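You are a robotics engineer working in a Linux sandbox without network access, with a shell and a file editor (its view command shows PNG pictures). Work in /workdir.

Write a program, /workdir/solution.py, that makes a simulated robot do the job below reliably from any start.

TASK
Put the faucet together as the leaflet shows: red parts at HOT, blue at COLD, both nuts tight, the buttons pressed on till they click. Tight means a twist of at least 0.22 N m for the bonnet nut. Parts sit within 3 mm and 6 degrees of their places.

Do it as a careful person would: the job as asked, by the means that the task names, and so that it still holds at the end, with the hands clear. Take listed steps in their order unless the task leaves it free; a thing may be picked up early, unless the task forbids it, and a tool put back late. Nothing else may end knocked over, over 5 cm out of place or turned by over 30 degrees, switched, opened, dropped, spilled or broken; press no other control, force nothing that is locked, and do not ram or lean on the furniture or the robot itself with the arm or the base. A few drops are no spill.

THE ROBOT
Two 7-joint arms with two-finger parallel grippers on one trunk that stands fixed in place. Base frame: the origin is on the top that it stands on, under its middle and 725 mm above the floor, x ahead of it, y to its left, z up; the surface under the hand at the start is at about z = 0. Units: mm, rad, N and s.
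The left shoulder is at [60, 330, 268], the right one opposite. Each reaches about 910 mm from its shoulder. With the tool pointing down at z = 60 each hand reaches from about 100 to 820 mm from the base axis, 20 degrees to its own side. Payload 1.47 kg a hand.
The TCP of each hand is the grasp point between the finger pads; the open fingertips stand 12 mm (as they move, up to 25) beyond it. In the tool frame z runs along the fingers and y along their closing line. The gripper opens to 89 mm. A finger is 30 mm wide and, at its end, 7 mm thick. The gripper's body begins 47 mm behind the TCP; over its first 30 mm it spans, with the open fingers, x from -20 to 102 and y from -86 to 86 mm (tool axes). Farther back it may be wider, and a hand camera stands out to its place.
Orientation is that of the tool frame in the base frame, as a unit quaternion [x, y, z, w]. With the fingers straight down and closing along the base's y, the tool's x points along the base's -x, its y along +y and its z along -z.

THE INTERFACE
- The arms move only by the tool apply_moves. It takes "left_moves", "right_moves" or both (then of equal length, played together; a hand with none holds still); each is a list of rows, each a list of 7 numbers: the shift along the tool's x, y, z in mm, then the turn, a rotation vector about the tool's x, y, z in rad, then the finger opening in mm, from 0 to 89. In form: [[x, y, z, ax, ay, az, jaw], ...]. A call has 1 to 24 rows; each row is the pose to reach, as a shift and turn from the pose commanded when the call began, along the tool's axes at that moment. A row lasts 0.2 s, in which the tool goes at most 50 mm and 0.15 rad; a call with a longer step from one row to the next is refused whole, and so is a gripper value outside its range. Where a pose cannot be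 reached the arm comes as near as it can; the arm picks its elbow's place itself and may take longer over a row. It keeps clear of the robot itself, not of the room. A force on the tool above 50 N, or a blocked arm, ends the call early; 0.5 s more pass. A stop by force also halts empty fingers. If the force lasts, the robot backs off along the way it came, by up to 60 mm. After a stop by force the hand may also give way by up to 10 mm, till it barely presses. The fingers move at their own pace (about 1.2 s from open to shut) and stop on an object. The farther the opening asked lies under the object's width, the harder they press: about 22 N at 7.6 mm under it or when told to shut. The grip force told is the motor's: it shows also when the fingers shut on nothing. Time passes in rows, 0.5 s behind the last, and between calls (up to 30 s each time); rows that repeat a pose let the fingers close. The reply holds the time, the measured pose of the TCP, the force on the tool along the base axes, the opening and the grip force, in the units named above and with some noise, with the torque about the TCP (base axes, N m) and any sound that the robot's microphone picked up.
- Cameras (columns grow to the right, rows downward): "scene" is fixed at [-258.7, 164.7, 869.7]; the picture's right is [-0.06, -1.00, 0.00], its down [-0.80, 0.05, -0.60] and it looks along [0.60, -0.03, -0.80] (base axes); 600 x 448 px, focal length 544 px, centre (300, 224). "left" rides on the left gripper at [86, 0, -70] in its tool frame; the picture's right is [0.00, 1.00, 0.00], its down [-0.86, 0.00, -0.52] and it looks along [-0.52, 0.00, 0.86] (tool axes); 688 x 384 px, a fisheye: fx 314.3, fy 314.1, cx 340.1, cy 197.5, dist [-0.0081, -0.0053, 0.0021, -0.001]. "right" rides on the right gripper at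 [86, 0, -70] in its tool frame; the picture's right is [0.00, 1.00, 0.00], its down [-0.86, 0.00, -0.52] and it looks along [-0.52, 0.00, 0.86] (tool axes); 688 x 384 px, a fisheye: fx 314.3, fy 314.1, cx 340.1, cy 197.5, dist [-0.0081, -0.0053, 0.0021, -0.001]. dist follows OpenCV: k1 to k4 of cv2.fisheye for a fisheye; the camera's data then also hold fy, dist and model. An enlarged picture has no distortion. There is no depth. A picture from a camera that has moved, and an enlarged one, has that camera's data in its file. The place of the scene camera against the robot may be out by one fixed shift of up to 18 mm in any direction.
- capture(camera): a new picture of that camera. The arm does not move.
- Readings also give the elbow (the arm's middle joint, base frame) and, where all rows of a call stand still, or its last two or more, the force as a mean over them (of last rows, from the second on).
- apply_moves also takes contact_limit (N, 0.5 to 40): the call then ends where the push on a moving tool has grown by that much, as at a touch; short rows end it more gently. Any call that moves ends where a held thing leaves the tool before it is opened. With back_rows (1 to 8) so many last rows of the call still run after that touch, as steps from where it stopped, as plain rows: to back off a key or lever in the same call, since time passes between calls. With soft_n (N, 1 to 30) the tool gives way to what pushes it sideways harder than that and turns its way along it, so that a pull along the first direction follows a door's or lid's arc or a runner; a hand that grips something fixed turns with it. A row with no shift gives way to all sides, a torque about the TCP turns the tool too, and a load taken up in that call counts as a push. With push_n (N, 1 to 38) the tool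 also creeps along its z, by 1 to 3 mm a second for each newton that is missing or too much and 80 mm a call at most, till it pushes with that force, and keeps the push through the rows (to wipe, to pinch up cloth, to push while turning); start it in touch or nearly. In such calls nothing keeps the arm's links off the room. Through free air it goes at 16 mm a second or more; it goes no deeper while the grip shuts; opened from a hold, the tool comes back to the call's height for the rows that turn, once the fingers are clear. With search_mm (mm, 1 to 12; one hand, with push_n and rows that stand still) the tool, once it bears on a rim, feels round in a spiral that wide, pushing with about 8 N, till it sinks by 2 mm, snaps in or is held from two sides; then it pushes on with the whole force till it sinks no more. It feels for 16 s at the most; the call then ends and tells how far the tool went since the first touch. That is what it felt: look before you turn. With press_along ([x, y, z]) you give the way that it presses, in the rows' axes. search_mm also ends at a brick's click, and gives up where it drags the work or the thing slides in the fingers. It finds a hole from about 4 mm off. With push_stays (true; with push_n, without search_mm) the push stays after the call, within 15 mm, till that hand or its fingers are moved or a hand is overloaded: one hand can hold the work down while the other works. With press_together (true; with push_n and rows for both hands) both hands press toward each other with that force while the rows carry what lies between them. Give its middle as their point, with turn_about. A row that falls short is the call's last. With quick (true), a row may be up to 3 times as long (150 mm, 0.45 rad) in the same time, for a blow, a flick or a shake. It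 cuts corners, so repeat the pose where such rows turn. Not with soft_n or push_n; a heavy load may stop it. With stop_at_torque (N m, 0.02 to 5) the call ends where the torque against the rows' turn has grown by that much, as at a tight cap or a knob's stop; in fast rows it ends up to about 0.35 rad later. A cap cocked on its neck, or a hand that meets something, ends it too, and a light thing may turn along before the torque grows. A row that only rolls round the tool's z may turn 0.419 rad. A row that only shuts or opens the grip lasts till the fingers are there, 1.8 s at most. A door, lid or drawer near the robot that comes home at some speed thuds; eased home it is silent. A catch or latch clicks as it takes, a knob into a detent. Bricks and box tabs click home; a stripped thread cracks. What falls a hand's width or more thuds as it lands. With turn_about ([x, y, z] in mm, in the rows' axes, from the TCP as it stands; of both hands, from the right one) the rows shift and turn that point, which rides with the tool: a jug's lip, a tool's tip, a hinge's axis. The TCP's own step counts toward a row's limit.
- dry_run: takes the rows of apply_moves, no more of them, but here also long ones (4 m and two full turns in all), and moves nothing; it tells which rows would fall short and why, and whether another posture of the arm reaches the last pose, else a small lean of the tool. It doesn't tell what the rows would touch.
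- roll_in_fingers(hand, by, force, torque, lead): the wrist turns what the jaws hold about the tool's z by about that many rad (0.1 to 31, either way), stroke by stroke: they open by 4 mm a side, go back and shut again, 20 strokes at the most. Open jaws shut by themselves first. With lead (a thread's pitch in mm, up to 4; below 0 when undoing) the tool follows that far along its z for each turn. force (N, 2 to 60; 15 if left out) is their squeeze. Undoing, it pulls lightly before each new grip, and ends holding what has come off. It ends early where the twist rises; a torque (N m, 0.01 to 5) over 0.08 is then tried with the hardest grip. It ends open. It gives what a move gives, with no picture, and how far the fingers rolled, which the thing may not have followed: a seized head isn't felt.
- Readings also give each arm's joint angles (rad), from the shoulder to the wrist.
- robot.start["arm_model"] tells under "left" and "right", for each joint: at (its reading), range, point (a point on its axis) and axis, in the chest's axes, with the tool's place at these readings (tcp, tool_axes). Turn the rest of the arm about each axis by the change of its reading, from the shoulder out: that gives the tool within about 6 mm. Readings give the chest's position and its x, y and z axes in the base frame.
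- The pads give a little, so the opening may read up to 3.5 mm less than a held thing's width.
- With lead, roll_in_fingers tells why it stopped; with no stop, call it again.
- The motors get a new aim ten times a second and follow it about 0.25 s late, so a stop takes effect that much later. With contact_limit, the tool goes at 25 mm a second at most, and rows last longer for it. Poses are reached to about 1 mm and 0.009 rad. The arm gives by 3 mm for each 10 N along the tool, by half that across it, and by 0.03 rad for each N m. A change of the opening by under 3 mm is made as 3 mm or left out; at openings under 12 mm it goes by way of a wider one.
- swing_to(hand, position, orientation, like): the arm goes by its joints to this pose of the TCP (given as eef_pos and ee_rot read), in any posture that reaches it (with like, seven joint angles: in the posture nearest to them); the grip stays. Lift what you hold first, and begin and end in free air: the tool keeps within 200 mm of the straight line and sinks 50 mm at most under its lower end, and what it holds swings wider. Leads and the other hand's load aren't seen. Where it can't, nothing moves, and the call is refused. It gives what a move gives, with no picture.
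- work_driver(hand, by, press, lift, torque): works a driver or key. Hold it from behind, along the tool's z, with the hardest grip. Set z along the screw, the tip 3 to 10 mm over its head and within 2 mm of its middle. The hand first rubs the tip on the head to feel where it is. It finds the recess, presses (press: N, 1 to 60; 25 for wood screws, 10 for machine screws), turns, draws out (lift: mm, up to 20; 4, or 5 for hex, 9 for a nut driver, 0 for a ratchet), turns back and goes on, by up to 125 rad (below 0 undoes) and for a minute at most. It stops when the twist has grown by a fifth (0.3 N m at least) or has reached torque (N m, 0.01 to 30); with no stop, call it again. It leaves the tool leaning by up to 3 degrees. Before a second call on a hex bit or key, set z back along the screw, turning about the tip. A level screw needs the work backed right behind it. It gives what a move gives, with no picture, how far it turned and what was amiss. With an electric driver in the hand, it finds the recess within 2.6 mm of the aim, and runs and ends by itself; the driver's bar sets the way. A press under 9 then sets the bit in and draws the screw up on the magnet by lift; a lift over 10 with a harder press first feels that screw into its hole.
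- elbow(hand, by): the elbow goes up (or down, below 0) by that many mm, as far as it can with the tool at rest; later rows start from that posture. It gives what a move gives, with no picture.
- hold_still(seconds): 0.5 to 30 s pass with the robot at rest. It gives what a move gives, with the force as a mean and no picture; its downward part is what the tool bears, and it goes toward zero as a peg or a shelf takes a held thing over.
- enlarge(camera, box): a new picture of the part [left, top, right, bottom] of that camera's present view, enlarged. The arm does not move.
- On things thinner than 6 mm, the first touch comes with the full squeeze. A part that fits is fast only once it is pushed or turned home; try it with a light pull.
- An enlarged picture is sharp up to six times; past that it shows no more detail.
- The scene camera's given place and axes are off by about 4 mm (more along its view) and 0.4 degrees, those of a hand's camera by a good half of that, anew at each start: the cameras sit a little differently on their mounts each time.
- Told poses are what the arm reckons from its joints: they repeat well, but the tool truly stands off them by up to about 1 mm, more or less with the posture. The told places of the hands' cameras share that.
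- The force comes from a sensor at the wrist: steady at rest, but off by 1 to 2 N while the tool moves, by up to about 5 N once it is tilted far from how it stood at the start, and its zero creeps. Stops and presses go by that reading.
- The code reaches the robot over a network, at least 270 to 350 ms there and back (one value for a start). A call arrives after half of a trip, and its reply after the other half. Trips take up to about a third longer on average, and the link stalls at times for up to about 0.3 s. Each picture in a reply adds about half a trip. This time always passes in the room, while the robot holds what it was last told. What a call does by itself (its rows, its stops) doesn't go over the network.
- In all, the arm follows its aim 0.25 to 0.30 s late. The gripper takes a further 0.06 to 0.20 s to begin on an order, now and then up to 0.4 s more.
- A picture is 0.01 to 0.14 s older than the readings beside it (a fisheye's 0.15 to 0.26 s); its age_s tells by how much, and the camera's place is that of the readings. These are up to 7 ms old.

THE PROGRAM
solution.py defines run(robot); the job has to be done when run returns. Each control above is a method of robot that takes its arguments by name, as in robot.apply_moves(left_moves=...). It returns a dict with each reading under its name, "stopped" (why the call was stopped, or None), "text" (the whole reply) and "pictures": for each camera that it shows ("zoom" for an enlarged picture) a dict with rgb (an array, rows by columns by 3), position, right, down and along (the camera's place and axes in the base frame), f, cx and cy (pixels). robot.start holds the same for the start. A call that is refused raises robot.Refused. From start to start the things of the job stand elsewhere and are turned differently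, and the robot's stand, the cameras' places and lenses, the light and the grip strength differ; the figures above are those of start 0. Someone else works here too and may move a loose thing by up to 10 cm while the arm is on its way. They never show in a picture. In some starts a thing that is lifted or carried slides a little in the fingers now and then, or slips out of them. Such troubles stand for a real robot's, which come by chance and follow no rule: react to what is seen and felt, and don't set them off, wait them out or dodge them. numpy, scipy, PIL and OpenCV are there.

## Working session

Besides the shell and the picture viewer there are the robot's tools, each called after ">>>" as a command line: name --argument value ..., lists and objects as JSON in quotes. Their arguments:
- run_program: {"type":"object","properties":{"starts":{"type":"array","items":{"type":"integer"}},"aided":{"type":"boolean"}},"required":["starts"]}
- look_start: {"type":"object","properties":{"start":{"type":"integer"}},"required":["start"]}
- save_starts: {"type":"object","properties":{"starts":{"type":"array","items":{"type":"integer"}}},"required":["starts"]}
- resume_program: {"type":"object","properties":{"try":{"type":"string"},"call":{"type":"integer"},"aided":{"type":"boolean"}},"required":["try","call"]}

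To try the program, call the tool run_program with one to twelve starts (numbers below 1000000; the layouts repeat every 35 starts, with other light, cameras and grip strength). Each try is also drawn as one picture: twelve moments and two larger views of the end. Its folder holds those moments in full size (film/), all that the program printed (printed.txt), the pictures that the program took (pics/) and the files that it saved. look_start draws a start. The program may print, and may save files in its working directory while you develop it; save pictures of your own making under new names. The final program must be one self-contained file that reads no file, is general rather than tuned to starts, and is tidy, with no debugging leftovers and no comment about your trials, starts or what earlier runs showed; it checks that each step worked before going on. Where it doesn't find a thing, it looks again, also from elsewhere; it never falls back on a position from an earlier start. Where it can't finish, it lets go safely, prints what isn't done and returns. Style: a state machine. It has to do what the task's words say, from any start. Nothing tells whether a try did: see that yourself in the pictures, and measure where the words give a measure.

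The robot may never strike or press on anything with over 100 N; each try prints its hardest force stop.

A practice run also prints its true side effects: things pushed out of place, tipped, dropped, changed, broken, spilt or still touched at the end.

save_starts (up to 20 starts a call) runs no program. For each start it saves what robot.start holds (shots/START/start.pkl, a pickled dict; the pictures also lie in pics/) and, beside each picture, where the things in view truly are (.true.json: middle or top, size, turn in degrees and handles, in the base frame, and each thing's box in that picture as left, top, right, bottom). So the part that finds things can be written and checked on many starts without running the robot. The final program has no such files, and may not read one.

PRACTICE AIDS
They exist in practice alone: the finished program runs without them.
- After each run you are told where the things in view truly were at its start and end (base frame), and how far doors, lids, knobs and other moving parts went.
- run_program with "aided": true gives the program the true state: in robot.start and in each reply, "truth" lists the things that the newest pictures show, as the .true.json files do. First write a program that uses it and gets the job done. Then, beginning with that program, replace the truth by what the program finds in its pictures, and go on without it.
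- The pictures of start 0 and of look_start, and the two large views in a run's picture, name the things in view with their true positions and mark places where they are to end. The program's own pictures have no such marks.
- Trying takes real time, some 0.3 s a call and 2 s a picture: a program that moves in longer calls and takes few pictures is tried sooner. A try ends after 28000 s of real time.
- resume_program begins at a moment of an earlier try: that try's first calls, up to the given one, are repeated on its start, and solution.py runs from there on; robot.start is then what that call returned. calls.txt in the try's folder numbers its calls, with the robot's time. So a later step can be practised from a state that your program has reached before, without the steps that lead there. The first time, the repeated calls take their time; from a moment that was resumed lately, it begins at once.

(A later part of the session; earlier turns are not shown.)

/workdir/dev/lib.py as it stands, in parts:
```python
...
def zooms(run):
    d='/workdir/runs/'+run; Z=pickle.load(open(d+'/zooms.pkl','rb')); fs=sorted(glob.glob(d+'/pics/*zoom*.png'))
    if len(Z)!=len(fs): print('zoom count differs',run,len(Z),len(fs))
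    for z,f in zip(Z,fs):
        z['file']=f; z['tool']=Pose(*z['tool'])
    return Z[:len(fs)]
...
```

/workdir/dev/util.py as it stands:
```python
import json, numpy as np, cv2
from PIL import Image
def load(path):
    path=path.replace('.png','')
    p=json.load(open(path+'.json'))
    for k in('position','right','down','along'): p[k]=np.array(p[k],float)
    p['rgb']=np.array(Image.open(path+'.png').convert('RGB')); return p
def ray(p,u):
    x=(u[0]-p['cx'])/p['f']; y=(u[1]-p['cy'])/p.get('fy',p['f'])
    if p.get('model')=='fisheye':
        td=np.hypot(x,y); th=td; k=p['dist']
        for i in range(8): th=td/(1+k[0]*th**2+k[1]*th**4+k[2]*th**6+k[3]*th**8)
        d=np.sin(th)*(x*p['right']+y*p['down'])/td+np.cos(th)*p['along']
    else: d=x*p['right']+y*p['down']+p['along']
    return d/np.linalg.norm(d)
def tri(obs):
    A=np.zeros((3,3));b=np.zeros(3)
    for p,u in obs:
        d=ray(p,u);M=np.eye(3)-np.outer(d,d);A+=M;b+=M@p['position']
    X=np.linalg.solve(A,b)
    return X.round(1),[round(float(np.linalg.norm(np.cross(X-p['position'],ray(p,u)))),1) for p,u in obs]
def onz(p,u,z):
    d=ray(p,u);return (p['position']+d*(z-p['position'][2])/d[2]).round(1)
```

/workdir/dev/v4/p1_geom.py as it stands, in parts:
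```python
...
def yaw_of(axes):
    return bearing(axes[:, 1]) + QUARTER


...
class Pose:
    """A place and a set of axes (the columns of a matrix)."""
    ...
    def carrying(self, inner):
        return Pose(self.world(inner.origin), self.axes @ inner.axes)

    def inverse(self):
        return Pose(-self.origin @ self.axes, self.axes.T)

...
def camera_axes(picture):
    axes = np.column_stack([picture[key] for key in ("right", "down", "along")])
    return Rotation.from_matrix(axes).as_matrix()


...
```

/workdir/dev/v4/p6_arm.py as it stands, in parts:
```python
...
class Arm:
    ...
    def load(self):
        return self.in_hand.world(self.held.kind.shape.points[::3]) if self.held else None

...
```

```bash
cd /workdir/dev; cat p7_bench.py devlog.py lib.py
```

```text
# --------------------------------------------------------------------------
# What is known of the bench
# --------------------------------------------------------------------------

class Kind:
    """How a kind of part is gripped, and the heights of its foot on the way to its place.

    grip and floor are heights on the part: the pads' middle, and the lowest place for the fingertips.
    Let go at a tilt of up to tipping, it falls upright. It enters its place at entry, comes to rest at
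    rest and ends at home, turned by one of spins against the faucet. There the fingertips can feel its
    top when they are open by straddle. Holds are further points, each with its width, by which it can
    be got out of a tight spot."""

    def __init__(self, name, count, *, grip, floor, tipping, entry, rest, home, spins, straddle=0, holds=()):
        self.name, self.shape, self.count = name, SHAPES[name], count
        self.grip, self.floor, self.tipping, self.holds = grip, floor, tipping, holds
        self.entry, self.rest, self.home, self.spins, self.straddle = entry, rest, home, spins, straddle
        self.gripped = self.shape.points if name == "handle" else self.shape.pieces[-1][1]


STEM_TOP = 125.0
CARTRIDGE = Kind("cartridge", 2, grip=60, floor=42, tipping=0.06, holds=[(5 * UP, 20)],
                 entry=SEAT_TOP, rest=56.2, home=56.2, spins=(QUARTER, -QUARTER))
NUT = Kind("nut", 2, grip=7, floor=2, tipping=0.7,
           entry=STEM_TOP, rest=76.8, home=72.6, spins=around(4), straddle=27)
HANDLE = Kind("handle", 2, grip=15, floor=2, tipping=0.35, holds=[(knob, 13.8) for knob in circle(29, 15, around(4))],
              entry=STEM_TOP, rest=96, home=96, spins=around(4), straddle=15)
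BUTTON = Kind("button", 2, grip=6, floor=2, tipping=0.55,
              entry=STEM_TOP, rest=120.8, home=120, spins=around(24))
ROD = Kind("rod", 1, grip=76, floor=45, tipping=0, holds=[(z * UP, 4.2) for z in (45, 25, 5)],
           entry=TUBE_TOP, rest=56, home=56, spins=around(12))
KINDS = (CARTRIDGE, NUT, HANDLE, BUTTON, ROD)


class Part:
    """Ground is the height of the top that a part lies over, and level that of its own lowest point."""

    def __init__(self, kind, paint, pose, ground=0.0, sleeved=False):
        self.kind, self.paint, self.pose, self.ground, self.level = kind, paint, pose, ground, ground
        self.looks = SHAPES["rod in sleeve"] if sleeved else kind.shape
        self.lettered = self.has_room = self.mounted = False

    def __str__(self):
        return f"{self.paint or ''} {self.kind.name}".strip()

    def middle(self):
        return self.pose.world(self.kind.shape.middle)

    def upright(self):
        return self.pose.tilt() < 0.2

    def engaged(self):
        """Whether it sits in or on its place, short of home."""
        return self.mounted and self.level < self.kind.home + 12

    def level_axis(self):
        """Whether it stands on its foot or on its head."""
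        return math.sin(self.pose.tilt()) < 0.2

    def solids(self, margin):
        pieces = [self.pose.world(points) for _, points in self.kind.shape.pieces]
        if self.kind is HANDLE and self.level_axis():
            frame, top = Frame(at_height(self.pose.origin, 0), bearing(self.pose.axes[:, 0])), np.vstack(pieces)[:, 2].max()
            return [Solid(frame, (0, 0), half, top + 1, radius + margin)
                    for half, radius in (((0, 0), 12), ((22, 0), 7), ((0, 22), 7))]
        return [column(p.mean(0), np.linalg.norm((p - p.mean(0))[:, :2], axis=1).max() + margin, p[:, 2].max() + 1)
                for p in ([np.vstack(pieces)] if self.kind is HANDLE else pieces[-3:])]


class Step:
    """One part to be put in place, on the HOT or COLD side or (the rod) between them."""

    def __init__(self, kind, side, label):
        self.kind, self.side, self.label = kind, side, label
        self.paint = {"HOT": "red", "COLD": "blue"}[label] if kind in (CARTRIDGE, BUTTON) else None
        self.setbacks, self.searches, self.shunned = 0, 0, []

    def __str__(self):
        return f"{self.paint or ''} {self.kind.name} at {self.label}".strip()

    def place(self, faucet, z):
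        return faucet.world([0 if self.side else ROD_BEHIND, self.side * SEAT_OFFSET, z])

    def result(self, faucet):
        return Part(self.kind, self.paint, Pose(self.place(faucet, self.kind.home), faucet.axes))

    def takes(self, part):
        return part.kind is self.kind and part.paint == self.paint

    def shuns(self, part):
        """Whether an earlier go at this spot has failed, and the part has been found there anew since."""
        return any(grasp.part is not part and apart(grasp.part.middle(), part.middle()) < 8 for grasp in self.shunned)


class Bench:
    def __init__(self, faucet, leaflet, block, looks):
        self.faucet, self.leaflet, self.block = faucet, leaflet, block
        self.loose, self.placed, self.strangers = [], [], []
        self.rod_in_sleeve, self.allowance = True, 10
        self.back = faucet.local(leaflet.world([[-LEAFLET_HALF[0], side * LEAFLET_HALF[1], 0] for side in (1, -1)]))[:, 0].min()
        self.points = np.dstack([*np.meshgrid(GRID_X, GRID_Y, indexing="ij"), np.zeros((len(GRID_X), len(GRID_Y)))])
        table = plan_view(looks, lambda look: look.table, 0.0, np.nanmax)
        gaps = Room(self.furniture() + self.wall()).distances(self.points.reshape(-1, 3)).reshape(table.shape)
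        self.bare = (table > 0.5) & (gaps > 0)
        self.open_ground = (gaps > 8) & (GRID_X[:, None] > -60)
        self.unseen = self.open_ground.copy()

    def board(self):
        return Solid(self.faucet, BOARD_MIDDLE, np.add(BOARD_HALF, 1), BOARD_TOP)

    def wooden(self):
        return [self.board(), Solid(self.block, (0, 0), np.add(BLOCK_HALF, 4), BLOCK_TOP)]

    def stand(self):
        return Solid(self.leaflet, (0, 0), np.add(LEAFLET_HALF, self.allowance), LEAFLET_TOP + 10, lean=LEAFLET_LEAN)

    def wall(self):
        return [Solid(self.faucet, (self.back - 1000, 0), (1000, 3000), 3000)]

    def furniture(self):
        return TRUNK + self.wooden() + [self.stand()] + faucet_solids(self.faucet)

    def solids(self):
        sleeve = [column(self.block.world([*BLOCK_ROD, 0]), 12, 41)]
        placed = [solid for part in self.placed for solid in part.solids(0.5)]
        return self.furniture() + self.wall() + sleeve + self.strangers + placed

    def closeup(self, arm, point, half, paint):
        """An enlarged view of the surroundings of a point."""
        view = arm.view(arm.enlarge(point, half))
        known = [solid for part in self.placed for solid in part.solids(2)]
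        known += [column(self.faucet.world([0, side * SEAT_OFFSET, 0]), 17, SEAT_TOP, 66) for side in (1, -1)]
        known = Room(known).shade(view) & (arm.held is None)
        screens = Room(self.wooden() + faucet_solids(self.faucet))
        return Closeup(view, paint, arm.fingers_in(view), Room(self.wooden()).shade(view), known, screens)

    def levels(self, view, pixel):
        """The places at which a thing at this pixel may lie: on the table, the board or the block."""
        tops = [Room([solid]) for solid in self.wooden()]
        places = [at_height(view.on_level(pixel, level + 10), level) for level in (0.0, BOARD_TOP, BLOCK_TOP)]
        found = [place for place, top in zip(places[1:], tops) if top.distances([place - 5 * UP])[0] < 0]
        return found + [places[0]] * bool(Room(self.wooden()).distances([places[0]])[0] > -15)

    def bears(self, part):
        """Whether the part lies on the top that it is taken to lie on, and not inside the wood."""
        middle = part.middle()
        if part.ground == 0:
            return Room(self.wooden()).distances([middle])[0] > -4
        return Room(self.wooden()).distances([at_height(middle, part.ground - 8)])[0] < 4

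    def tops(self):
        """Spots that cover the top of the board, and spots that cover that of the block."""
        return ([self.faucet.world([x, y, BOARD_TOP]) for x in (62, -12) for y in (0, 76, -76)],
                [self.block.world([x, 0, BLOCK_TOP]) for x in (35, -35)])

    def note_rod(self):
        looks = SHAPES["rod in sleeve"]
        pose = looks.resting(np.eye(3), self.block.world([*BLOCK_ROD, BLOCK_TOP]))
        self.loose.append(Part(ROD, None, pose, BLOCK_TOP, sleeved=True))

    def lacks(self):
        return [kind for kind in KINDS if sum(part.kind is kind for part in self.loose + self.placed) < kind.count]

    def note_stranger(self, view, pixel):
        """Keeps the hand away from a thing of unknown height that shows at a pixel."""
        if Room(self.furniture()).distances([view.on_level(pixel, 0.0)])[0] > 50 and len(self.strangers) < 24:
            self.strangers += [column(view.on_level(pixel, z), 35, z + 25) for z in (40, 105, 170)]

    def free_places(self, room, shoulder, hint):
        """Bare spots of the table within easy reach, the roomiest and nearest to the hint first."""
        spots = self.points[::5, ::5][ndimage.binary_erosion(self.bare, iterations=12)[::5, ::5]]
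        gaps = np.minimum(room.distances(spots + 5 * UP), room.distances(spots + 90 * UP))
        cost = 0.5 * np.linalg.norm(spots[:, :2] - hint[:2], axis=1) + 5 * np.maximum(110 - gaps, 0)
        cost += 3 * np.maximum(np.abs(np.linalg.norm(spots[:, :2] - shoulder[:2], axis=1) - 460) - 110, 0)
        cost += 3 * np.maximum(200 - spots[:, 0], 0)
        places = []
        for spot in spots[np.argsort(cost)]:
            if len(places) < 8 and all(apart(spot, place) > 70 for place in places):
                places.append(spot)
        return places

    def spot(self, look, feet):
        """Pixels of blobs that may be loose parts, each with the (kind, paint) that it could be and its area."""
        view = look.view
        never = Room(TRUNK + feet + [self.stand()]).shade(view)
        faucet = Room(faucet_solids(self.faucet) + [s for part in self.placed for s in part.solids(3)] + [
            Solid(self.faucet, (LABEL_AHEAD, side * SEAT_OFFSET), np.add(LABEL_HALF, 4), BOARD_TOP, bottom=BOARD_TOP)
            for side in (1, -1)] + [column(self.block.world([*BLOCK_ROD, 0]), 16, 85, BLOCK_TOP)]).shade(view)
        wood = cv2.dilate(Room(self.wooden()).shade(view).astype(np.uint8), np.ones((5, 5))) > 0
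        calm = cv2.medianBlur(np.clip(80 * look.value, 0, 255).astype(np.uint8), 31) / 80
        odd = (np.abs(look.value - calm) > 0.3 * calm) & look.seen & ~wood
        classes = [(look.red, 50, [(CARTRIDGE, "red"), (BUTTON, "red")]),
                   (look.blue, 50, [(CARTRIDGE, "blue"), (BUTTON, "blue")]),
                   (look.brass, 200, [(NUT, None)]),
                   (look.white & ~wood, 200, [(HANDLE, None), (NUT, None)])]
        if not self.rod_in_sleeve:
            classes.append((odd, 40, [(ROD, None)]))
        blobs = []
        for mask, least, kinds in classes:
            mask = cv2.morphologyEx((mask & ~never & ~faucet).astype(np.uint8), cv2.MORPH_CLOSE, np.ones((5, 5)))
            count, _, stats, pixels = cv2.connectedComponentsWithStats(mask)
            for (_, _, width, height, area), pixel in zip(stats[1:], pixels[1:]):
                place = view.on_level(pixel, 10.0)
                scale = view.scale(place)
                if (least < area / scale ** 2 < 6000 and max(width, height) / scale < 120 and view.shows(pixel, 8)
                        and view.rays(pixel)[2] < -0.55 and self.faucet.local(place)[0] > self.back):
                    blobs.append((pixel, kinds, area / scale ** 2))
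        pixels = view.project(self.points)
        shown = sample((look.seen & ~never & ~faucet & ~wood).astype(np.uint8), pixels) > 0
        self.unseen &= ~(shown & view.shows(pixels, 20) & (unit(self.points - view.position)[..., 2] < -0.65))
        return blobs

    def knows(self, view, pixel):
        for part in self.loose:
            ends = view.project(part.pose.world(np.linspace(0, part.kind.shape.height, 6)[:, None] * UP))
            if np.linalg.norm(ends - pixel, axis=1).min() < (part.kind.shape.radius + 7) * view.scale(part.pose.origin):
                return True
        return False

    def next_sight(self, hint, spread):
        """The middle of the likeliest ground that hasn't been seen, or None."""
        weight = np.exp(-np.sum((self.points[..., :2] - hint[:2]) ** 2, -1) / spread ** 2) + 0.01 * near(self.faucet.origin, 600)
        gain = ndimage.gaussian_filter(self.unseen * weight, 15) * self.unseen
        if gain.max() < 0.002:
            return None
        place = self.points[np.unravel_index(np.argmax(gain), gain.shape)]
        self.unseen &= ~near(place, 40)
        return place


import pickle, os, time
np.set_printoptions(precision=2, suppress=True, linewidth=220)
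_LOG = {"file": None, "t": 0.0, "zooms": [], "job": None, "n": 0}
_T0 = time.time()
def note(*a):
    _LOG["lines"] = _LOG.get("lines", 0) + 1
    if "DEVLOG" not in os.environ and (time.time() - _T0 > 2700 or _LOG["lines"] > 30000): raise SystemExit("watchdog")
    if _LOG["file"] is None: _LOG["file"] = open(os.environ.get("DEVLOG", "log.txt"), "w")
    f = lambda x: "%.2f" % x if isinstance(x, (float, np.floating)) else str(x)
    _LOG["file"].write("%6.1f " % _LOG["t"] + " ".join(map(f, a)) + "\n"); _LOG["file"].flush()
def log_start(job): _LOG["job"] = job
def log_reply(arm, r):
    _LOG["t"] = r.get("time_s", _LOG["t"]); n = arm.name
    std = ("time_s", "left_", "right_", "chest", "stopped", "stops so far", "left joints", "right joints")
    extra = [l for l in r.get("text", "").split("\n") if l and not l.startswith(std)][:4]
    note("   ->", arm.tool.origin, "yaw %.1f" % math.degrees(yaw_of(arm.tool.axes)), "w", arm.width, "f", r[n + "_wrist_force"], "Tz", r[n + "_torque"][2], "q3", arm.joints[2], (r.get("stopped") or "")[:160], [e[:150] for e in extra] or "")
def log_zoom(arm, pic, point):
    _LOG["n"] += 1
    note("zoom", _LOG["n"], arm.name, np.asarray(point))
    _LOG["zooms"].append(dict(n=_LOG["n"], arm=arm.name, tool=(arm.tool.origin, arm.tool.axes), width=arm.width, err=arm.mount_error, point=np.asarray(point),
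        held=arm.held and (arm.held.kind.name, arm.held.paint, arm.in_hand.origin, arm.in_hand.axes), position=np.array(pic["position"])))
    pickle.dump(_LOG["zooms"], open("zooms.pkl", "wb"))
def log_truth(arm, part, expected):
    if "truth" not in arm.robot.start: return
    mid = expected.world(part.kind.shape.middle)
    T = arm.robot.capture(camera=arm.name).get("truth", [])
    note("TRUTH expected", mid, "yaw %.1f" % math.degrees(bearing(expected.axes[:, 0])), [(t["name"], t["centre"], t["yaw"], t["tilt"]) for t in T if apart(t["centre"], mid) < 25])
import glob,pickle,json,sys,os
from util import load
for _f in sorted(glob.glob('/workdir/dev/p[0-9]_*.py')): exec(compile(open(_f).read(),_f,'exec'))
from PIL import Image
os.environ.setdefault('DEVLOG','/tmp/devlog.txt'); exec(open('/workdir/dev/devlog.py').read())
np.set_printoptions(precision=2,suppress=True,linewidth=200)
def truth(k):
    T={}
    for c in ['scene','left','right']:
        for t in json.load(open(f'/workdir/shots/{k}/pics/000_{c}.true.json'))['things']: T[(t['name'],tuple(t['centre']))]=t
    return list(T.values())
def save(name,im): Image.fromarray(im).save('/workdir/pics/'+name+'.png')
def tile(ims,cols):
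    h=max(i.shape[0] for i in ims);w=max(i.shape[1] for i in ims)
    S=np.zeros((h*((len(ims)+cols-1)//cols),w*cols,3),np.uint8)
    for i,m in enumerate(ims):
        if m.ndim==2: m=np.dstack([m]*3)
        S[i//cols*h:i//cols*h+m.shape[0],i%cols*w:i%cols*w+m.shape[1]]=m
    return S
def survey_views(k):
    d=(glob.glob(f'/workdir/runs/006_start{k}')+glob.glob(f'/workdir/runs/007_start{k}'))[0]
    s=pickle.load(open(f'/workdir/shots/{k}/start.pkl','rb'))
    return [View(s['pictures'][c]) for c in('left','right')]+[View(load(sorted(glob.glob(d+f'/pics/*_{c}.png'))[-1])) for c in('left','right')]
def corrected(v,p):
    w=View.__new__(View); w.__dict__=dict(v.__dict__); p=np.array(p); w.position=v.position+v.axes@p[:3]; w.axes=v.axes@turn(p[3:6]); return w
def draw(v,im,P,col=(0,255,0),closed=True):
    cv2.polylines(im,[np.round(v.project(P)*16).astype(np.int32)],closed,col,1,cv2.LINE_AA,4)
CAL0=[2.08,-1.26,-0.66,0,np.radians(.09),0]; F0=Frame([376.08,48.54,0],np.radians(135.1))
CAL19=[-1.1989, 1.807, 2.8013, 0.0063, -0.0028, -0.001]; F19=Frame([375.3,49.74,0],2.3557)
def outl(im,lab,col=(0,255,0)):
    e=(lab!=np.roll(lab,1,0))|(lab!=np.roll(lab,1,1)); im=im.copy(); im[e]=col; return im
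def crop(im,u,h):
    x,y=int(u[0]),int(u[1]); p=cv2.copyMakeBorder(im,h,h,h,h,cv2.BORDER_CONSTANT); return p[y:y+2*h,x:x+2*h]
def gam(im,g=.7): return (255*(im/255.)**g).astype(np.uint8)

def show_fit(v,shape,pose,txt='',h=None,size=400,g=.7):
    im=gam(v.rgb,g).copy(); P,N=outline(shape,pose,v)
    for u in v.project(P): cv2.circle(im,(int(round(u[0]*16)),int(round(u[1]*16))),12,(0,255,0),-1,cv2.LINE_AA,4)
    c=pose.world(shape.middle); h=h or int(v.scale(c)*(shape.size+6))
    im=cv2.resize(crop(im,np.clip(v.project(c),0,v.size-1),h),(size,size),interpolation=cv2.INTER_AREA if 2*h>size else cv2.INTER_CUBIC)
    for i,t in enumerate(txt.split('\n')): cv2.putText(im,t,(3,13+14*i),0,.42,(255,255,0),1,cv2.LINE_AA)
    return im


def zooms(run):
    d='/workdir/runs/'+run; Z=pickle.load(open(d+'/zooms.pkl','rb')); fs=sorted(glob.glob(d+'/pics/*zoom*.png'))
    if len(Z)!=len(fs): print('zoom count differs',run,len(Z),len(fs))
    for z,f in zip(Z,fs):
        z['file']=f; z['tool']=Pose(*z['tool'])
    return Z[:len(fs)]
def zview(z):
    v=corrected_view(load(z['file']),z['tool'].axes,z['err'])
    a=Arm.__new__(Arm); a.width=z['width']; a.tool=z['tool']
    return v,a.fingers_in(v)

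def drops(pattern='014_*'):
    out=[]
    for d in sorted(glob.glob('/workdir/runs/'+pattern)):
        if not os.path.exists(d+'/drops.pkl'): continue
        run=d.split('/')[-1]; rec=pickle.load(open(d+'/drops.pkl','rb')); Z={z['n']:z for z in zooms(run)}
        for i,e in enumerate(rec['drops']):
            if e['centre'] is None or e['centre'][2]<0: continue
            e.update(run=run,i=i,z=Z.get(e['zoom']),F=Frame(*rec['faucet']),B=Frame(*rec['block']),L=Frame(*rec['leaflet']),centre=np.array(e['centre'],float),k=int(run.split('start')[1]))
            e['tag']='%s.%d %s'%(run.split('start')[1],i,e['kind']); out.append(e)
    return out

KIND={k.name:k for k in KINDS}
def fake_bench(F,B,L):
    b=Bench.__new__(Bench); b.faucet,b.block,b.leaflet=F,B,L; b.loose=[];b.placed=[];b.strangers=[]; b.rod_in_sleeve=False; b.allowance=10
    b.back=F.local(L.world([[-LEAFLET_HALF[0],s*LEAFLET_HALF[1],0] for s in(1,-1)]))[:,0].min()
    b.points=np.dstack([*np.meshgrid(GRID_X,GRID_Y,indexing="ij"),np.zeros((len(GRID_X),len(GRID_Y)))]); b.unseen=np.ones(b.points.shape[:2],bool); return b
def fake_arm(z,held=None):
    a=Arm.__new__(Arm); a.width=z['width']; a.tool=z['tool']; a.mount_error=z['err']; a.held=held; a.enlarge=lambda *x:load(z['file']); return a
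```

```bash
cd /workdir/dev; cat p8_plan.py
```

```text
# --------------------------------------------------------------------------
# Moving the arms through the room
# --------------------------------------------------------------------------

CRUISE, HOVER = 180.0, 150.0


def lowest(tool, width):
    """The height of the hand's lowest point; the body counts as lower than it is."""
    heights = tool.world(hand_points(round(width)))[:, 2]
    return min(heights.min(), heights[-len(HAND_BODY):].min() - 5)


def fits(arm, room, tool, width, gap):
    """The arm's clearance with the tool at a pose, or None if it is under the gap or the pose is out of reach."""
    if room.distances(tool.world(hand_points(round(width)))).min() < gap:
        return None
    joints = arm.posture(tool)
    clearance = None if joints is None else arm.clearance(room, joints, width)
    return clearance if clearance is not None and clearance >= gap else None


def waypoints(arm, goal):
    """Poses in free air through which a way to the goal may lead."""
    shoulder, poses, twists = arm.chain.shoulder, [], []
    for end in (arm.tool, goal):
        outward, reach = bearing(end.origin - shoulder), apart(end.origin, shoulder)
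        twists.append(wrap(yaw_of(end.axes) - outward))
        poses += [Pose(at_height(shoulder + radius * heading(outward), z), end.axes)
                  for radius in {reach, np.clip(reach, 300, 600)} for z in (240, 310, 430) if z > end.origin[2] + 15]
        poses += [end.moved(z * UP) for z in (45, 90) if arm.held and end.origin[2] + z < 225]
    return poses + [Pose(at_height(shoulder + radius * heading(outward), z), pointing_down(outward + np.mean(twists)))
                    for outward in arm.sign * np.radians(np.arange(-100, 81, 30))
                    for radius, z in ((280, 300), (280, 460), (420, 460), (540, 300))]


class Roadmap:
    """Postures between an arm's present one (the first) and a goal (the last), with the swings that join them.

    The lane is where the hand may be low: at both ends and, with a part in it, straight between them."""

    def __init__(self, arm, room, goal):
        self.arm, self.room, self.load = arm, room, arm.load()
        nodes = [(pose, arm.posture(pose)) for pose in waypoints(arm, goal)]
        self.nodes = [(arm.tool, arm.joints), *(node for node in nodes if node[1] is not None), (goal, arm.posture(goal))]
        self.ends = [(pose, joints, arm.clearance(room, joints, arm.width, self.load))
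                     for pose, joints in (self.nodes[0], self.nodes[-1])]
        self.lane = np.linspace(arm.tool.origin[:2], goal.origin[:2], 20 if arm.held else 2)
        self.floor = min(50, self.lowest(arm.tool) - 5, self.lowest(goal) - 5)
        self.barred = set()

    def lowest(self, tool):
        hand = lowest(tool, self.arm.width)
        return hand if self.load is None else min(hand, tool.world(self.load)[:, 2].min())

    def length(self, a, b):
        return np.abs((self.nodes[a][1] - self.nodes[b][1]) * [1, 1, 1, 1, 0.6, 0.6, 0.3]).max()

    def clear(self, a, b, gap):
        """Whether a swing keeps the gap, and stays high outside the lane."""
        arm, count = self.arm, 2 + int(self.length(a, b) / 0.05)
        for joints in np.linspace(self.nodes[a][1], self.nodes[b][1], count)[1:]:
            tool = arm.links(joints)[1]
            in_lane = np.linalg.norm(self.lane - tool.origin[:2], axis=1).min() < 110
            if self.lowest(tool) < (self.floor if in_lane else CRUISE):
                return False
            slack = min(start - 2 + 60 * np.abs(joints - posture)[:6].max() for _, posture, start in self.ends)
            if arm.clearance(self.room, joints, arm.width, self.load) < min(gap, slack):
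                return False
        return True

    def route(self, first, gap):
        """The numbers of the nodes on the shortest clear way to the goal, or None."""
        last, reached, queue = len(self.nodes) - 1, set(), [(0.0, 0.0, [first])]
        while queue:
            _, cost, path = heapq.heappop(queue)
            if path[-1] in reached or len(path) > 1 and not self.clear(*path[-2:], gap):
                continue
            if path[-1] == last:
                return path
            reached.add(path[-1])
            for node in set(range(1, last + 1)) - reached:
                if (path[-1], node) not in self.barred:
                    total = cost + 0.6 + self.length(path[-1], node)
                    heapq.heappush(queue, (total + (node != last) * (0.6 + self.length(node, last)), total, path + [node]))
        return None


class Mover:
    """Takes one arm at a time about the bench and keeps the other out of its way."""

    def __init__(self, robot, arms, bench):
        self.robot, self.arms, self.bench = robot, arms, bench

    def other(self, arm):
        return self.arms[arm is self.arms[0]]

    def room(self, without=None, extra=()):
        loose = [solid for part in self.bench.loose if part is not without for solid in part.solids(3)]
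        return Room([*self.bench.solids(), *(arm.foot() for arm in self.arms), *loose, *extra])

    def swing_along(self, arm, goal):
        """Tells whether the arm found a way to the goal."""
        other, joints = self.other(arm), arm.posture(goal)
        rival = other.solids(other.joints)
        if joints is None or arm.clearance(Room(rival), joints, arm.width) < -25:
            return False
        roadmap, at = Roadmap(arm, self.room(extra=rival), goal), 0
        while len(roadmap.barred) < 3:
            path = roadmap.route(at, 20) or roadmap.route(at, 6)
            if path is None:
                break
            for node in path[1:]:
                try:
                    arm.swing(*roadmap.nodes[node])
                except self.robot.Refused as refusal:
                    note("refused", str(refusal)[:300])  #dev
                    roadmap.barred.add((at, node))
                    break
                at = node
            else:
                return True
        return False

    def parking_places(self, arm, busy):
        """Yields places at which an arm can wait, first those that leave the most room to the busy solids."""
        room, rival, options = self.room(), Room(busy), []
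        for (radius, z), yaw in itertools.product(((300, 420), (400, 480), (520, 480)), (30, 50, 70, 10, -10, -25, -50, 100)):
            yaw = arm.sign * math.radians(yaw)
            place = Pose(at_height(arm.chain.shoulder + radius * heading(yaw), z), pointing_down(yaw))
            gap = fits(arm, room, place, 89, 0)
            if gap is not None:
                options.append((min(gap, 60) + min(arm.clearance(rival, arm.posture(place), 89), 130), place))
        yield from (place for _, place in sorted(options, key=lambda option: -round(option[0])))

    def park(self, arm, places):
        """Takes the arm to the first of the next few places that it can get to."""
        if any(self.swing_along(arm, place) for place in itertools.islice(places, 5)):
            arm.parked = True

    def reach(self, arm, goal):
        """Takes the arm to the goal and the other one out of its way; tells whether there was a way."""
        other, joints = self.other(arm), arm.posture(goal)
        if joints is None:
            return False
        busy = arm.solids(joints)
        places = self.parking_places(other, busy)
        if not other.parked or other.clearance(Room(busy), other.joints, 89) < 40:
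            self.park(other, places)
        for _ in range(3):
            if self.swing_along(arm, goal):
                return True
            self.park(other, places)
        return False

    def travel(self, arm, goal):
        if not self.reach(arm, goal):
            raise Setback(f"there is no clear way for the {arm.name} arm")

    def rise(self, arm, height):
        """Lifts the hand straight up till it and its load are at the height, or as far as there is room."""
        low = arm.aim.world(arm.load())[:, 2].min() if arm.held else lowest(arm.aim, arm.width)
        room = self.room()
        gap = min(2.0, arm.clearance(room, arm.joints, arm.width) - 2)
        for share in (1.0, 0.7, 0.4) if height > low + 3 else ():
            goal = arm.aim.moved(share * (height - low) * UP)
            if all(fits(arm, room, pose, arm.width, gap) is not None for pose in arm.way(goal)):
                arm.go(goal, step=25)
                return

    def vantages(self, place, preferred):
        """Yields arms with poses of their tools from which their cameras have a wide view of the place."""
        room, options, given = self.room(), [], []
        for arm in self.arms:
            outward = bearing(place - arm.chain.shoulder)
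            for yaw, lean, distance in itertools.product(outward + around(8), (0.0, 0.3, 0.55), (340, 430)):
                axes = pointing_down(yaw, LOOK_DOWN + lean)
                origin = place - distance * axes @ arm.mount.axes[:, 2] - axes @ arm.mount.origin
                cost = 3 * lean + distance / 200 + 0.1 * abs(wrap(yaw - outward)) + 0.3 * (arm is not preferred)
                options.append((cost + self.trespass(arm, origin) / 20, arm, Pose(origin, axes)))
        for _, arm, tool in sorted(options, key=lambda option: option[0]):
            eye = tool.world(arm.mount.origin)
            if all(np.linalg.norm(eye - other) > 120 for other in given) and fits(arm, room, tool, 89, 30):
                given.append(eye)
                yield arm, tool

    def trespass(self, arm, point):
        """A cost for working close to the other arm's shoulder."""
        return 0.25 * max(0.0, 280 - apart(point, self.other(arm).chain.shoulder))


# --------------------------------------------------------------------------
# Choosing grips
# --------------------------------------------------------------------------

LOOK_DOWN = math.radians(31.2)
PLAY = 11.0


def lie_of(part):
    """The yaw to which a part's grips refer."""
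    x, y, z = part.pose.axes.T
    if part.level_axis():
        return bearing(x)
    return bearing(min(x, y, key=lambda arm: abs(arm[2])) if part.kind is HANDLE and abs(z[2]) > 0.7 else z)


class Grasp:
    """A way to take a part: the hand's yaw against the part, its pitch and its shift across the pads.

    It grips the part where it is meant to be gripped, from end to end, or at one of its further holds.
    The fingertips reach beyond the gripped point by bite."""

    def __init__(self, arm, part, yaw, pitch, shift, hold=None):
        self.arm, self.part, self.pitch, self.shift, self.hold = arm, part, pitch, shift, hold
        kind, axes = part.kind, pointing_down(lie_of(part) + yaw, pitch)
        self.lengthwise = abs(axes[:, 1] @ part.pose.axes[:, 2]) > 0.5
        point, points = (kind.shape.middle, kind.shape.points) if self.lengthwise else (kind.grip * UP, kind.gripped)
        self.point, self.width = hold or (point, float(np.ptp(part.pose.world(points) @ axes[:, 1])))
        self.opening = float(np.clip(self.width + PLAY, 22, 89))
        middle = part.pose.world(self.point) + shift * axes[:, 0]
        floor = part.pose.origin[2] + kind.floor if part.upright() else part.level + 1.6
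        self.bite = min(15 if part.upright() else 7, (middle[2] - 15 * abs(axes[2, 0]) - floor) / -axes[2, 2])
        self.tool = Pose(middle + (self.bite - max(tip_depth(self.width), tip_depth(self.opening))) * axes[:, 2], axes)
        self.hover = self.gap = None

    def renewed(self):
        """The like grip on the part as it is now known to lie."""
        yaw = yaw_of(self.tool.axes) - lie_of(self.part)
        if not self.part.level_axis() or self.part.kind.shape.period:
            yaw -= wrap(yaw, QUARTER)
        spot = self.tool.world(tip_depth(self.width) * UP)
        holds = self.part.kind.holds if self.hold else ()
        hold = min(holds, key=lambda hold: np.linalg.norm(self.part.pose.world(hold[0]) - spot), default=None)
        return Grasp(self.arm, self.part, yaw, self.pitch, self.shift, hold)

    def direct(self):
        """Whether the part can go to its place in this grip."""
        if self.part.kind is ROD:
            return not self.hold and self.part.pose.axes[:, 2] @ self.tool.axes[:, 2] < -0.7
        return not self.hold and self.part.upright() and self.pitch == 0 and self.shift == 0

    def in_hand(self, tool):
        """The part's pose in the tool's frame once the pads have squared it."""
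        pose = tool.inverse().carrying(self.part.pose)
        point, axis = pose.world(self.point), pose.axes[:, 2]
        if not self.lengthwise:
            pose = pose.turned(np.cross(axis, unit(axis * [1, 0, 1])), point)
            if self.part.kind is not HANDLE and not self.part.lettered:
                pose = pose.turned(wrap(bearing(pose.axes[1]), QUARTER) * pose.axes[:, 2], point)
        return pose.moved([0, -point[1], 0])

    def approach(self, room, least):
        """Finds a straight way in from free air that keeps at least that gap; tells whether there is one."""
        self.hover, self.gap = None, fits(self.arm, room, self.tool, self.opening, least)
        if self.gap is None or lowest(self.tool, self.width) < self.part.ground + 1.2:
            return False
        start, self.gap = self.gap, least
        load = self.part.pose.world(self.part.kind.shape.points[::3])
        for lean in dict.fromkeys((self.pitch / 2, self.pitch, 0.0, self.pitch + 0.35, self.pitch - 0.35)):
            back, gap = -pointing_down(yaw_of(self.tool.axes), lean)[:, 2], start
            drawn, lifted = (min(room.distances(load + z * way).min() for z in (10, 25, 45, 70)) for way in (back, UP))
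            for distance in range(22, 200, 22) if drawn >= min(lifted, 5) - 0.5 else ():
                pose = self.tool.moved(distance * back)
                gap = min(gap, fits(self.arm, room, pose, self.opening, self.gap) or -np.inf)
                if gap <= self.gap:
                    break
                if distance > 150 or distance > 60 and room.distances(pose.world(hand_points(round(self.opening)))).min() > 20:
                    self.hover, self.gap = pose, gap
                    break
            if self.hover is not None and (self.gap > min(start - 1, 6) or self.part.level > 0):
                break
        return self.hover is not None


def grasps(arm, part):
    yaws = around(24 if part.level_axis() and not part.kind.shape.period else 4)
    if part.engaged() or part.looks is not part.kind.shape:
        slants = [(0, 0)]
    elif part.upright():
        slants = itertools.product((0, 8, -8, 15, -15, 30, -30, 45, 60), (0, 7, -7, 11, -11))
    else:
        slants = itertools.product(range(-35, 70, 5), (0, 6, -6, 11, -11))
    options = [Grasp(arm, part, yaw, math.radians(pitch), shift) for pitch, shift in slants for yaw in yaws]
    for hold, pitch, yaw in itertools.product(part.kind.holds, (0, 0.12, -0.12, 0.25, -0.25), yaws):
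        outward = unit(part.pose.axes @ (hold[0] - part.kind.shape.middle))
        if abs(outward @ heading(lie_of(part) + yaw)) > 0.8 and not part.mounted:
            options.append(Grasp(arm, part, yaw, pitch, 0, hold))
    return [grasp for grasp in options if grasp.bite > 0.5]


def attitudes(part, in_hand, width):
    """Ways to set a held part down at the origin, as (cost, tool's pose), the best first.

    The hand turns it about the closing line: upright, or so far that it falls upright; from its
    head onto its side; or not at all. Where the hand would meet the table, the part has a way to fall."""
    kind, axis, closing = part.kind, part.pose.axes[:, 2], part.pose.axes @ in_hand.axes[1]
    tilt = math.atan2(np.cross(UP, axis) @ closing, axis[2])
    goals = [(tilt, 60)]
    if abs(axis @ closing) < 0.5:
        goals += [(share * kind.tipping, 8 * abs(share)) for share in (0, 0.5, -0.5, 1, -1) if kind.tipping]
        goals += [(side * (QUARTER + extra), 30 + 60 * extra) for side in (1, -1) for extra in (0, 0.15)
                  if abs(tilt) > 2.2 or kind is ROD and part.upright()]
    options = []
    for goal, cost in goals:
        tool = kind.shape.resting(turn((goal - tilt) * closing) @ part.pose.axes, np.zeros(3)).carrying(in_hand.inverse())
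        fall = max(0.0, 1.5 - lowest(tool, width))
        if tool.axes[2, 2] < -0.1:
            options.append((cost + 1.5 * fall + 80 * (fall > (2 if kind is CARTRIDGE else 7)), tool.moved(fall * UP)))
    return sorted(options, key=lambda option: option[0])


class Planner:
    """Finds grips that lead on to the part's place, or to a spot on the table where it can be gripped anew."""

    def __init__(self, mover):
        self.mover, self.bench = mover, mover.bench

    def best_grasp(self, parts, step, busy_arm, least, extra=()):
        """The handiest grip on one of the parts; without a step, one for moving it aside."""
        options = []
        for part, arm in itertools.product(parts, self.mover.arms):
            room, place = self.mover.room(part, extra), part.pose.origin
            base = 3 * (arm is not busy_arm) + 40 * (not part.upright()) + self.mover.trespass(arm, place)
            base += 0.01 * abs(apart(place, arm.chain.shoulder) - 430)
            for grasp in grasps(arm, part):
                cost = base + 30 * (not grasp.direct()) + 12 * abs(grasp.pitch) + 0.3 * abs(grasp.shift)
                cost += 2 * max(0.0, 4 - grasp.bite) + 10 * grasp.lengthwise + 20 * bool(grasp.hold)
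                cost += 1.5 * abs(wrap(yaw_of(grasp.tool.axes) - bearing(place - arm.chain.shoulder)))
                cost += sum(20 + 30 * (np.linalg.norm(rotvec(failed.tool.axes.T @ grasp.tool.axes)) < 0.4)
                            for failed in (step.shunned if step else ())
                            if failed.arm is arm and apart(failed.tool.origin, place) < 60)
                options.append((cost, grasp, room))
        best, lowest_cost = None, np.inf
        for cost, grasp, room in sorted(options, key=lambda option: option[0]):
            if cost >= lowest_cost:
                break
            ways = [] if step and grasp.direct() else attitudes(grasp.part, grasp.in_hand(grasp.tool), grasp.width)
            cost += ways[0][0] if ways else 0
            if cost < lowest_cost and grasp.approach(room, least):
                cost += 40 * math.exp(-grasp.gap / 5)
                if cost < lowest_cost and self.leads_on(grasp, step):
                    best, lowest_cost = grasp, cost
        note("grasp", best and (best.arm.name, str(best.part), best.tool.origin, np.degrees([yaw_of(best.tool.axes), best.pitch]), best.shift, round(float(best.gap), 1), round(float(best.bite), 1), round(float(lowest_cost))))  #dev
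        return best

    def leads_on(self, grasp, step):
        hold = grasp.arm, grasp.part, grasp.in_hand(grasp.tool), grasp.width
        if step and grasp.direct():
            return self.placing(*hold, step) is not None
        return any(self.resting_places(*hold, 10))

    def placing(self, arm, part, in_hand, width, step):
        """The part's pose at its place that suits the arm best, or None."""
        kind, room, options = part.kind, self.mover.room(part), []
        for turned in (0.0, math.pi)[:1 + (part.paint == "red")] if part.lettered else kind.spins:
            goal = Pose(step.place(arm.faucet, kind.rest), spin(arm.faucet.yaw + turned))
            tool = goal.carrying(in_hand.inverse())
            gap = fits(arm, room, tool, width + PLAY, 0.5)
            if gap is not None and fits(arm, room, tool.moved((HOVER - kind.rest) * UP), width, 10) is not None:
                wrist = abs(wrap(yaw_of(tool.axes) - bearing(tool.origin - arm.chain.shoulder)))
                options.append((8 * math.exp(-gap / 5) + (2 if kind is NUT else 0.5) * wrist, goal))
        return min(options, key=lambda option: option[0])[1] if options else None

    def resting_places(self, arm, part, in_hand, width, latitude=np.inf):
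        """Yields poses of the tool that set the part down on bare table, costing at most latitude over the best way.

        A part that is left lying gets, if it can, a place and a direction that suit the slanting grip to come."""
        room, ways = self.mover.room(part), attitudes(part, in_hand, width)
        places = self.bench.free_places(room, arm.chain.shoulder, part.middle())
        tools = [tool for cost, tool in ways if cost <= ways[0][0] + latitude]
        sense, slant = (-1, 0.9) if part.kind is ROD else (1, -0.55)
        for tool, choosy, place in itertools.product(tools, (True, False), places):
            axis, outward = sense * tool.axes @ in_hand.axes[:, 2], bearing(place - arm.chain.shoulder)
            lying = abs(axis[2]) < 0.5
            for yaw in outward + np.array(sorted(wrap(around(8)), key=abs)):
                turned = tool.turned((yaw - (bearing(axis) if lying else yaw_of(tool.axes))) * UP, np.zeros(3)).moved(place)
                poses = [turned, turned.moved(60 * UP)]
                poses += [Pose(place + 35 * UP, pointing_down(yaw, slant))] * (choosy and bool(lying))
                if all(fits(arm, room, pose, width + PLAY, 12) is not None for pose in poses):
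                    yield turned
                    break

    def hemmed_in(self, steps):
        """A loose part that the hand could hardly get at once the steps before its own are done, or None."""
        faucet = self.bench.faucet
        for part in self.bench.loose:
            before = list(itertools.takewhile(lambda step, part=part: not step.takes(part), steps))
            if not part.has_room and 0 < len(before) < len(steps) and apart(part.pose.origin, faucet.origin) < 190:
                part.has_room = True
                solids = [solid for step in before for solid in step.result(faucet).solids(0.5)]
                if self.best_grasp([part], None, None, 5.0, solids) is None:
                    return part
        return None
```

```bash
cd /workdir/dev; cat > t_mis.py <<'E'
from lib import *
run=sys.argv[1]; k=int(run.split('start')[1])
Z=zooms(run)
d='/workdir/runs/'+run
s=pickle.load(open(f'/workdir/shots/{k}/start.pkl','rb'))
M={}
for n in('left','right'):
    tool=Pose(s[n+'_eef_pos'],Rotation.from_quat(s[n+'_ee_rot']).as_matrix()); L=s['pictures'][n]
    M[n]=tool.inverse().carrying(Pose(L['position'],camera_axes(L))); print(n,M[n].origin,s[n+'_ee_rot'], L.get('age_s'))
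for z in Z[:70]:
    p=load(z['file']); m=z['tool'].inverse().carrying(Pose(p['position'],camera_axes(p)))
    print(z['n'],z['arm'],z['tool'].origin,'yaw %.0f'%np.degrees(yaw_of(z['tool'].axes)),'held',z['held'] and z['held'][0],'d',m.origin-M[z['arm']].origin,p.get('age_s'))
E
timeout 100 python3 t_mis.py 015_start5 | cut -c1-160; cat /workdir/runs/015_start5/pics/$(ls /workdir/runs/015_start5/pics | grep zoom | grep json | head -1)
```

```text
left [ 84.8  -1.  -70.9] [0.0, 1.0, 0.0, 0.0] 0.174
right [ 85.4   0.1 -71.2] [0.0, 1.0, 0.0, 0.0] 0.198
1 left [365.5 171.5 435.9] yaw 180 held None d [-0.04 -0.47 -0.2 ] 0.183
2 left [365.5 171.5 435.9] yaw 180 held None d [-0.04 -0.47 -0.2 ] 0.18
3 left [365.5 171.5 435.9] yaw 180 held None d [-0.04 -0.47 -0.2 ] 0.179
4 left [365.5 171.5 435.9] yaw 180 held None d [-0.04 -0.47 -0.2 ] 0.176
5 left [365.5 171.5 435.9] yaw 180 held None d [-0.04 -0.47 -0.2 ] 0.169
6 left [365.5 171.5 435.9] yaw 180 held None d [-0.04 -0.47 -0.2 ] 0.159
7 left [365.5 171.5 435.9] yaw 180 held None d [-0.04 -0.47 -0.2 ] 0.182
8 left [365.5 171.5 435.9] yaw 180 held None d [-0.04 -0.47 -0.2 ] 0.179
9 left [365.5 171.5 435.9] yaw 180 held None d [-0.04 -0.47 -0.2 ] 0.166
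10 left [365.5 171.5 435.9] yaw 180 held None d [-0.04 -0.47 -0.2 ] 0.189
11 left [365.5 171.5 435.9] yaw 180 held None d [-0.04 -0.47 -0.2 ] 0.179
12 left [365.5 171.5 435.9] yaw 180 held None d [-0.04 -0.47 -0.2 ] 0.159
13 right [ 366.2 -170.   435.1] yaw 180 held None d [ 0.83 -0.12 -0.11] 0.196
14 right [ 366.2 -170.   435.1] yaw 180 held None d [ 0.83 -0.12 -0.11] 0.199
15 right [ 366.2 -170.   435.1] yaw 180 held None d [ 0.83 -0.12 -0.11] 0.185
16 right [ 366.2 -170.   435.1] yaw 180 held None d [ 0.83 -0.12 -0.11] 0.209
17 right [ 366.2 -170.   435.1] yaw 180 held None d [ 0.83 -0.12 -0.11] 0.212
18 right [ 366.2 -170.   435.1] yaw 180 held None d [ 0.83 -0.12 -0.11] 0.192
19 right [ 366.2 -170.   435.1] yaw 180 held None d [ 0.83 -0.12 -0.11] 0.209
20 right [ 366.2 -170.   435.1] yaw 180 held None d [ 0.83 -0.12 -0.11] 0.182
21 right [ 366.2 -170.   435.1] yaw 180 held None d [ 0.83 -0.12 -0.11] 0.205
22 right [ 366.2 -170.   435.1] yaw 180 held None d [ 0.83 -0.12 -0.11] 0.191
23 left [ 375.8 -124.1  229.8] yaw 80 held None d [-0.06  1.36  0.41] 0.183
24 left [ 375.7 -124.3  189.8] yaw -10 held None d [ 1.74  1.64 -0.01] 0.186
25 left [ 376.3 -124.4  229.9] yaw 260 held None d [1.79 0.41 0.2 ] 0.183
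26 left [ 376.2 -123.7  189.7] yaw 170 held None d [ 0.51  0.01 -0.02] 0.186
27 right [ 374.4 -121.4  229.3] yaw 259 held None d [ 0.67 -0.71 -0.12] 0.202
28 right [ 374.8 -121.   189.3] yaw -11 held None d [ 0.3  -0.11 -0.28] 0.186
29 right [ 374.5 -121.4  230.1] yaw 79 held None d [0.14 0.14 0.33] 0.199
30 right [ 374.7 -121.1  189.8] yaw 169 held None d [0.32 0.32 0.06] 0.192
31 right [ 239.7 -176.   135.5] yaw 168 held None d [-0.78  0.09 -0.84] 0.191
32 right [ 244.2 -170.9   69.6] yaw 169 held cartridge d [ 0.26 -0.05  0.04] 0.207
33 right [339.  -83.8 219.9] yaw 45 held cartridge d [0.25 0.2  0.23] 0.21
34 left [ 210.6 -221.5  136.1] yaw -37 held None d [2.05 1.39 0.41] 0.16
35 left [ 213.6 -217.9   69.7] yaw -41 held cartridge d [1.87 1.4  0.4 ] 0.16
36 left [ 411.2 -157.5  219.5] yaw 225 held cartridge d [ 1.72 -0.09  0.24] 0.159
37 right [ 339.5 -467.5  105.1] yaw -30 held None d [ 0.4  -0.15 -0.22] 0.197
38 right [ 342.9 -476.2   26.1] yaw -30 held nut d [ 0.4  -0.23  0.54] 0.183
39 right [338.6 -83.  175.4] yaw -45 held nut d [ 0.99  0.3  -0.03] 0.209
40 right [ 431.8 -301.3  104.3] yaw -15 held None d [ 0.61  0.04 -0.42] 0.194
41 right [ 436.7 -306.8   26.2] yaw -15 held nut d [ 0.73 -0.07 -0.05] 0.187
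42 right [ 410.2 -155.   175.4] yaw -45 held nut d [ 0.3  -0.26 -0.45] 0.213
43 right [ 318.4 -259.7   89.6] yaw 240 held None d [ 0.43 -0.27  0.39] 0.19
44 right [ 315.4 -259.3   23.6] yaw 240 held handle d [ 0.05 -0.45 -0.01] 0.183
45 right [338.5 -82.8 173.3] yaw -45 held handle d [ 0.67 -0.28  0.24] 0.206
46 right [ 288.6 -363.6   90.7] yaw 17 held None d [ 0.84 -0.11 -0.28] 0.21
47 right [ 288.7 -358.4   25.8] yaw 17 held handle d [0.23 0.05 0.19] 0.196
48 right [ 293.  -357.1   91.1] yaw 17 held handle d [ 0.69  0.01 -0.27] 0.213
49 right [ 400.2 -419.7   89.7] yaw -15 held None d [ 0.39 -0.58  0.33] 0.205
50 right [ 399.2 -420.    23.6] yaw -15 held handle d [ 0.56 -0.27 -0.15] 0.201
51 right [ 395.4 -367.4  234.8] yaw -6 held None d [ 0.88 -0.12  0.54] 0.187
52 right [ 395.4 -367.4  234.8] yaw -6 held None d [ 0.88 -0.12  0.54] 0.191
53 right [ 395.4 -367.4  234.8] yaw -6 held None d [ 0.88 -0.12  0.54] 0.197
54 right [ 414.8 -366.6   89.2] yaw -3 held None d [ 0.22 -0.14 -0.91] 0.2
55 right [ 413.7 -367.5   23.8] yaw -3 held handle d [ 0.41 -0.04  0.23] 0.19
56 right [ 409.9 -154.9  173.2] yaw -45 held handle d [ 0.41 -0.38 -0.41] 0.186
57 right [ 550.1 -270.7   93.3] yaw 14 held None d [ 0.1  -0.12 -0.09] 0.194
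58 right [ 551.4 -264.8   27.5] yaw 14 held button d [ 0.34 -0.46 -0.09] 0.203
59 right [340.  -84.3 176.6] yaw 119 held button d [ 0.06 -0.07 -0.39] 0.183
60 right [ 592.4 -340.8   92.3] yaw -4 held None d [ 0.7  -0.58 -0.35] 0.197
61 right [ 594.9 -334.1   27.3] yaw -4 held button d [ 0.52 -0.05  0.29] 0.21
62 right [ 411.  -155.8  176.7] yaw -58 held button d [ 0.61 -0.42  0.03] 0.2
63 right [193.9  60.2 156.8] yaw 75 held None d [-0.23  0.3  -0.54] 0.184
64 right [195.9  60.8  91.2] yaw 75 held rod d [ 0.26  0.19 -0.  ] 0.21
65 right [ 386.7 -107.8  236.9] yaw 15 held rod d [ 0.57 -0.07  0.78] 0.203
{"position": [329.2, 169.9, 540.4], "right": [0.0007, 1.0, 0.0042], "down": [1.0, -0.0007, 0.0007], "along": [0.0007, 0.0042, -1.0], "f": 2251.3, "cx": 1903.9, "cy": 772.4, "age_s": 0.183}
```

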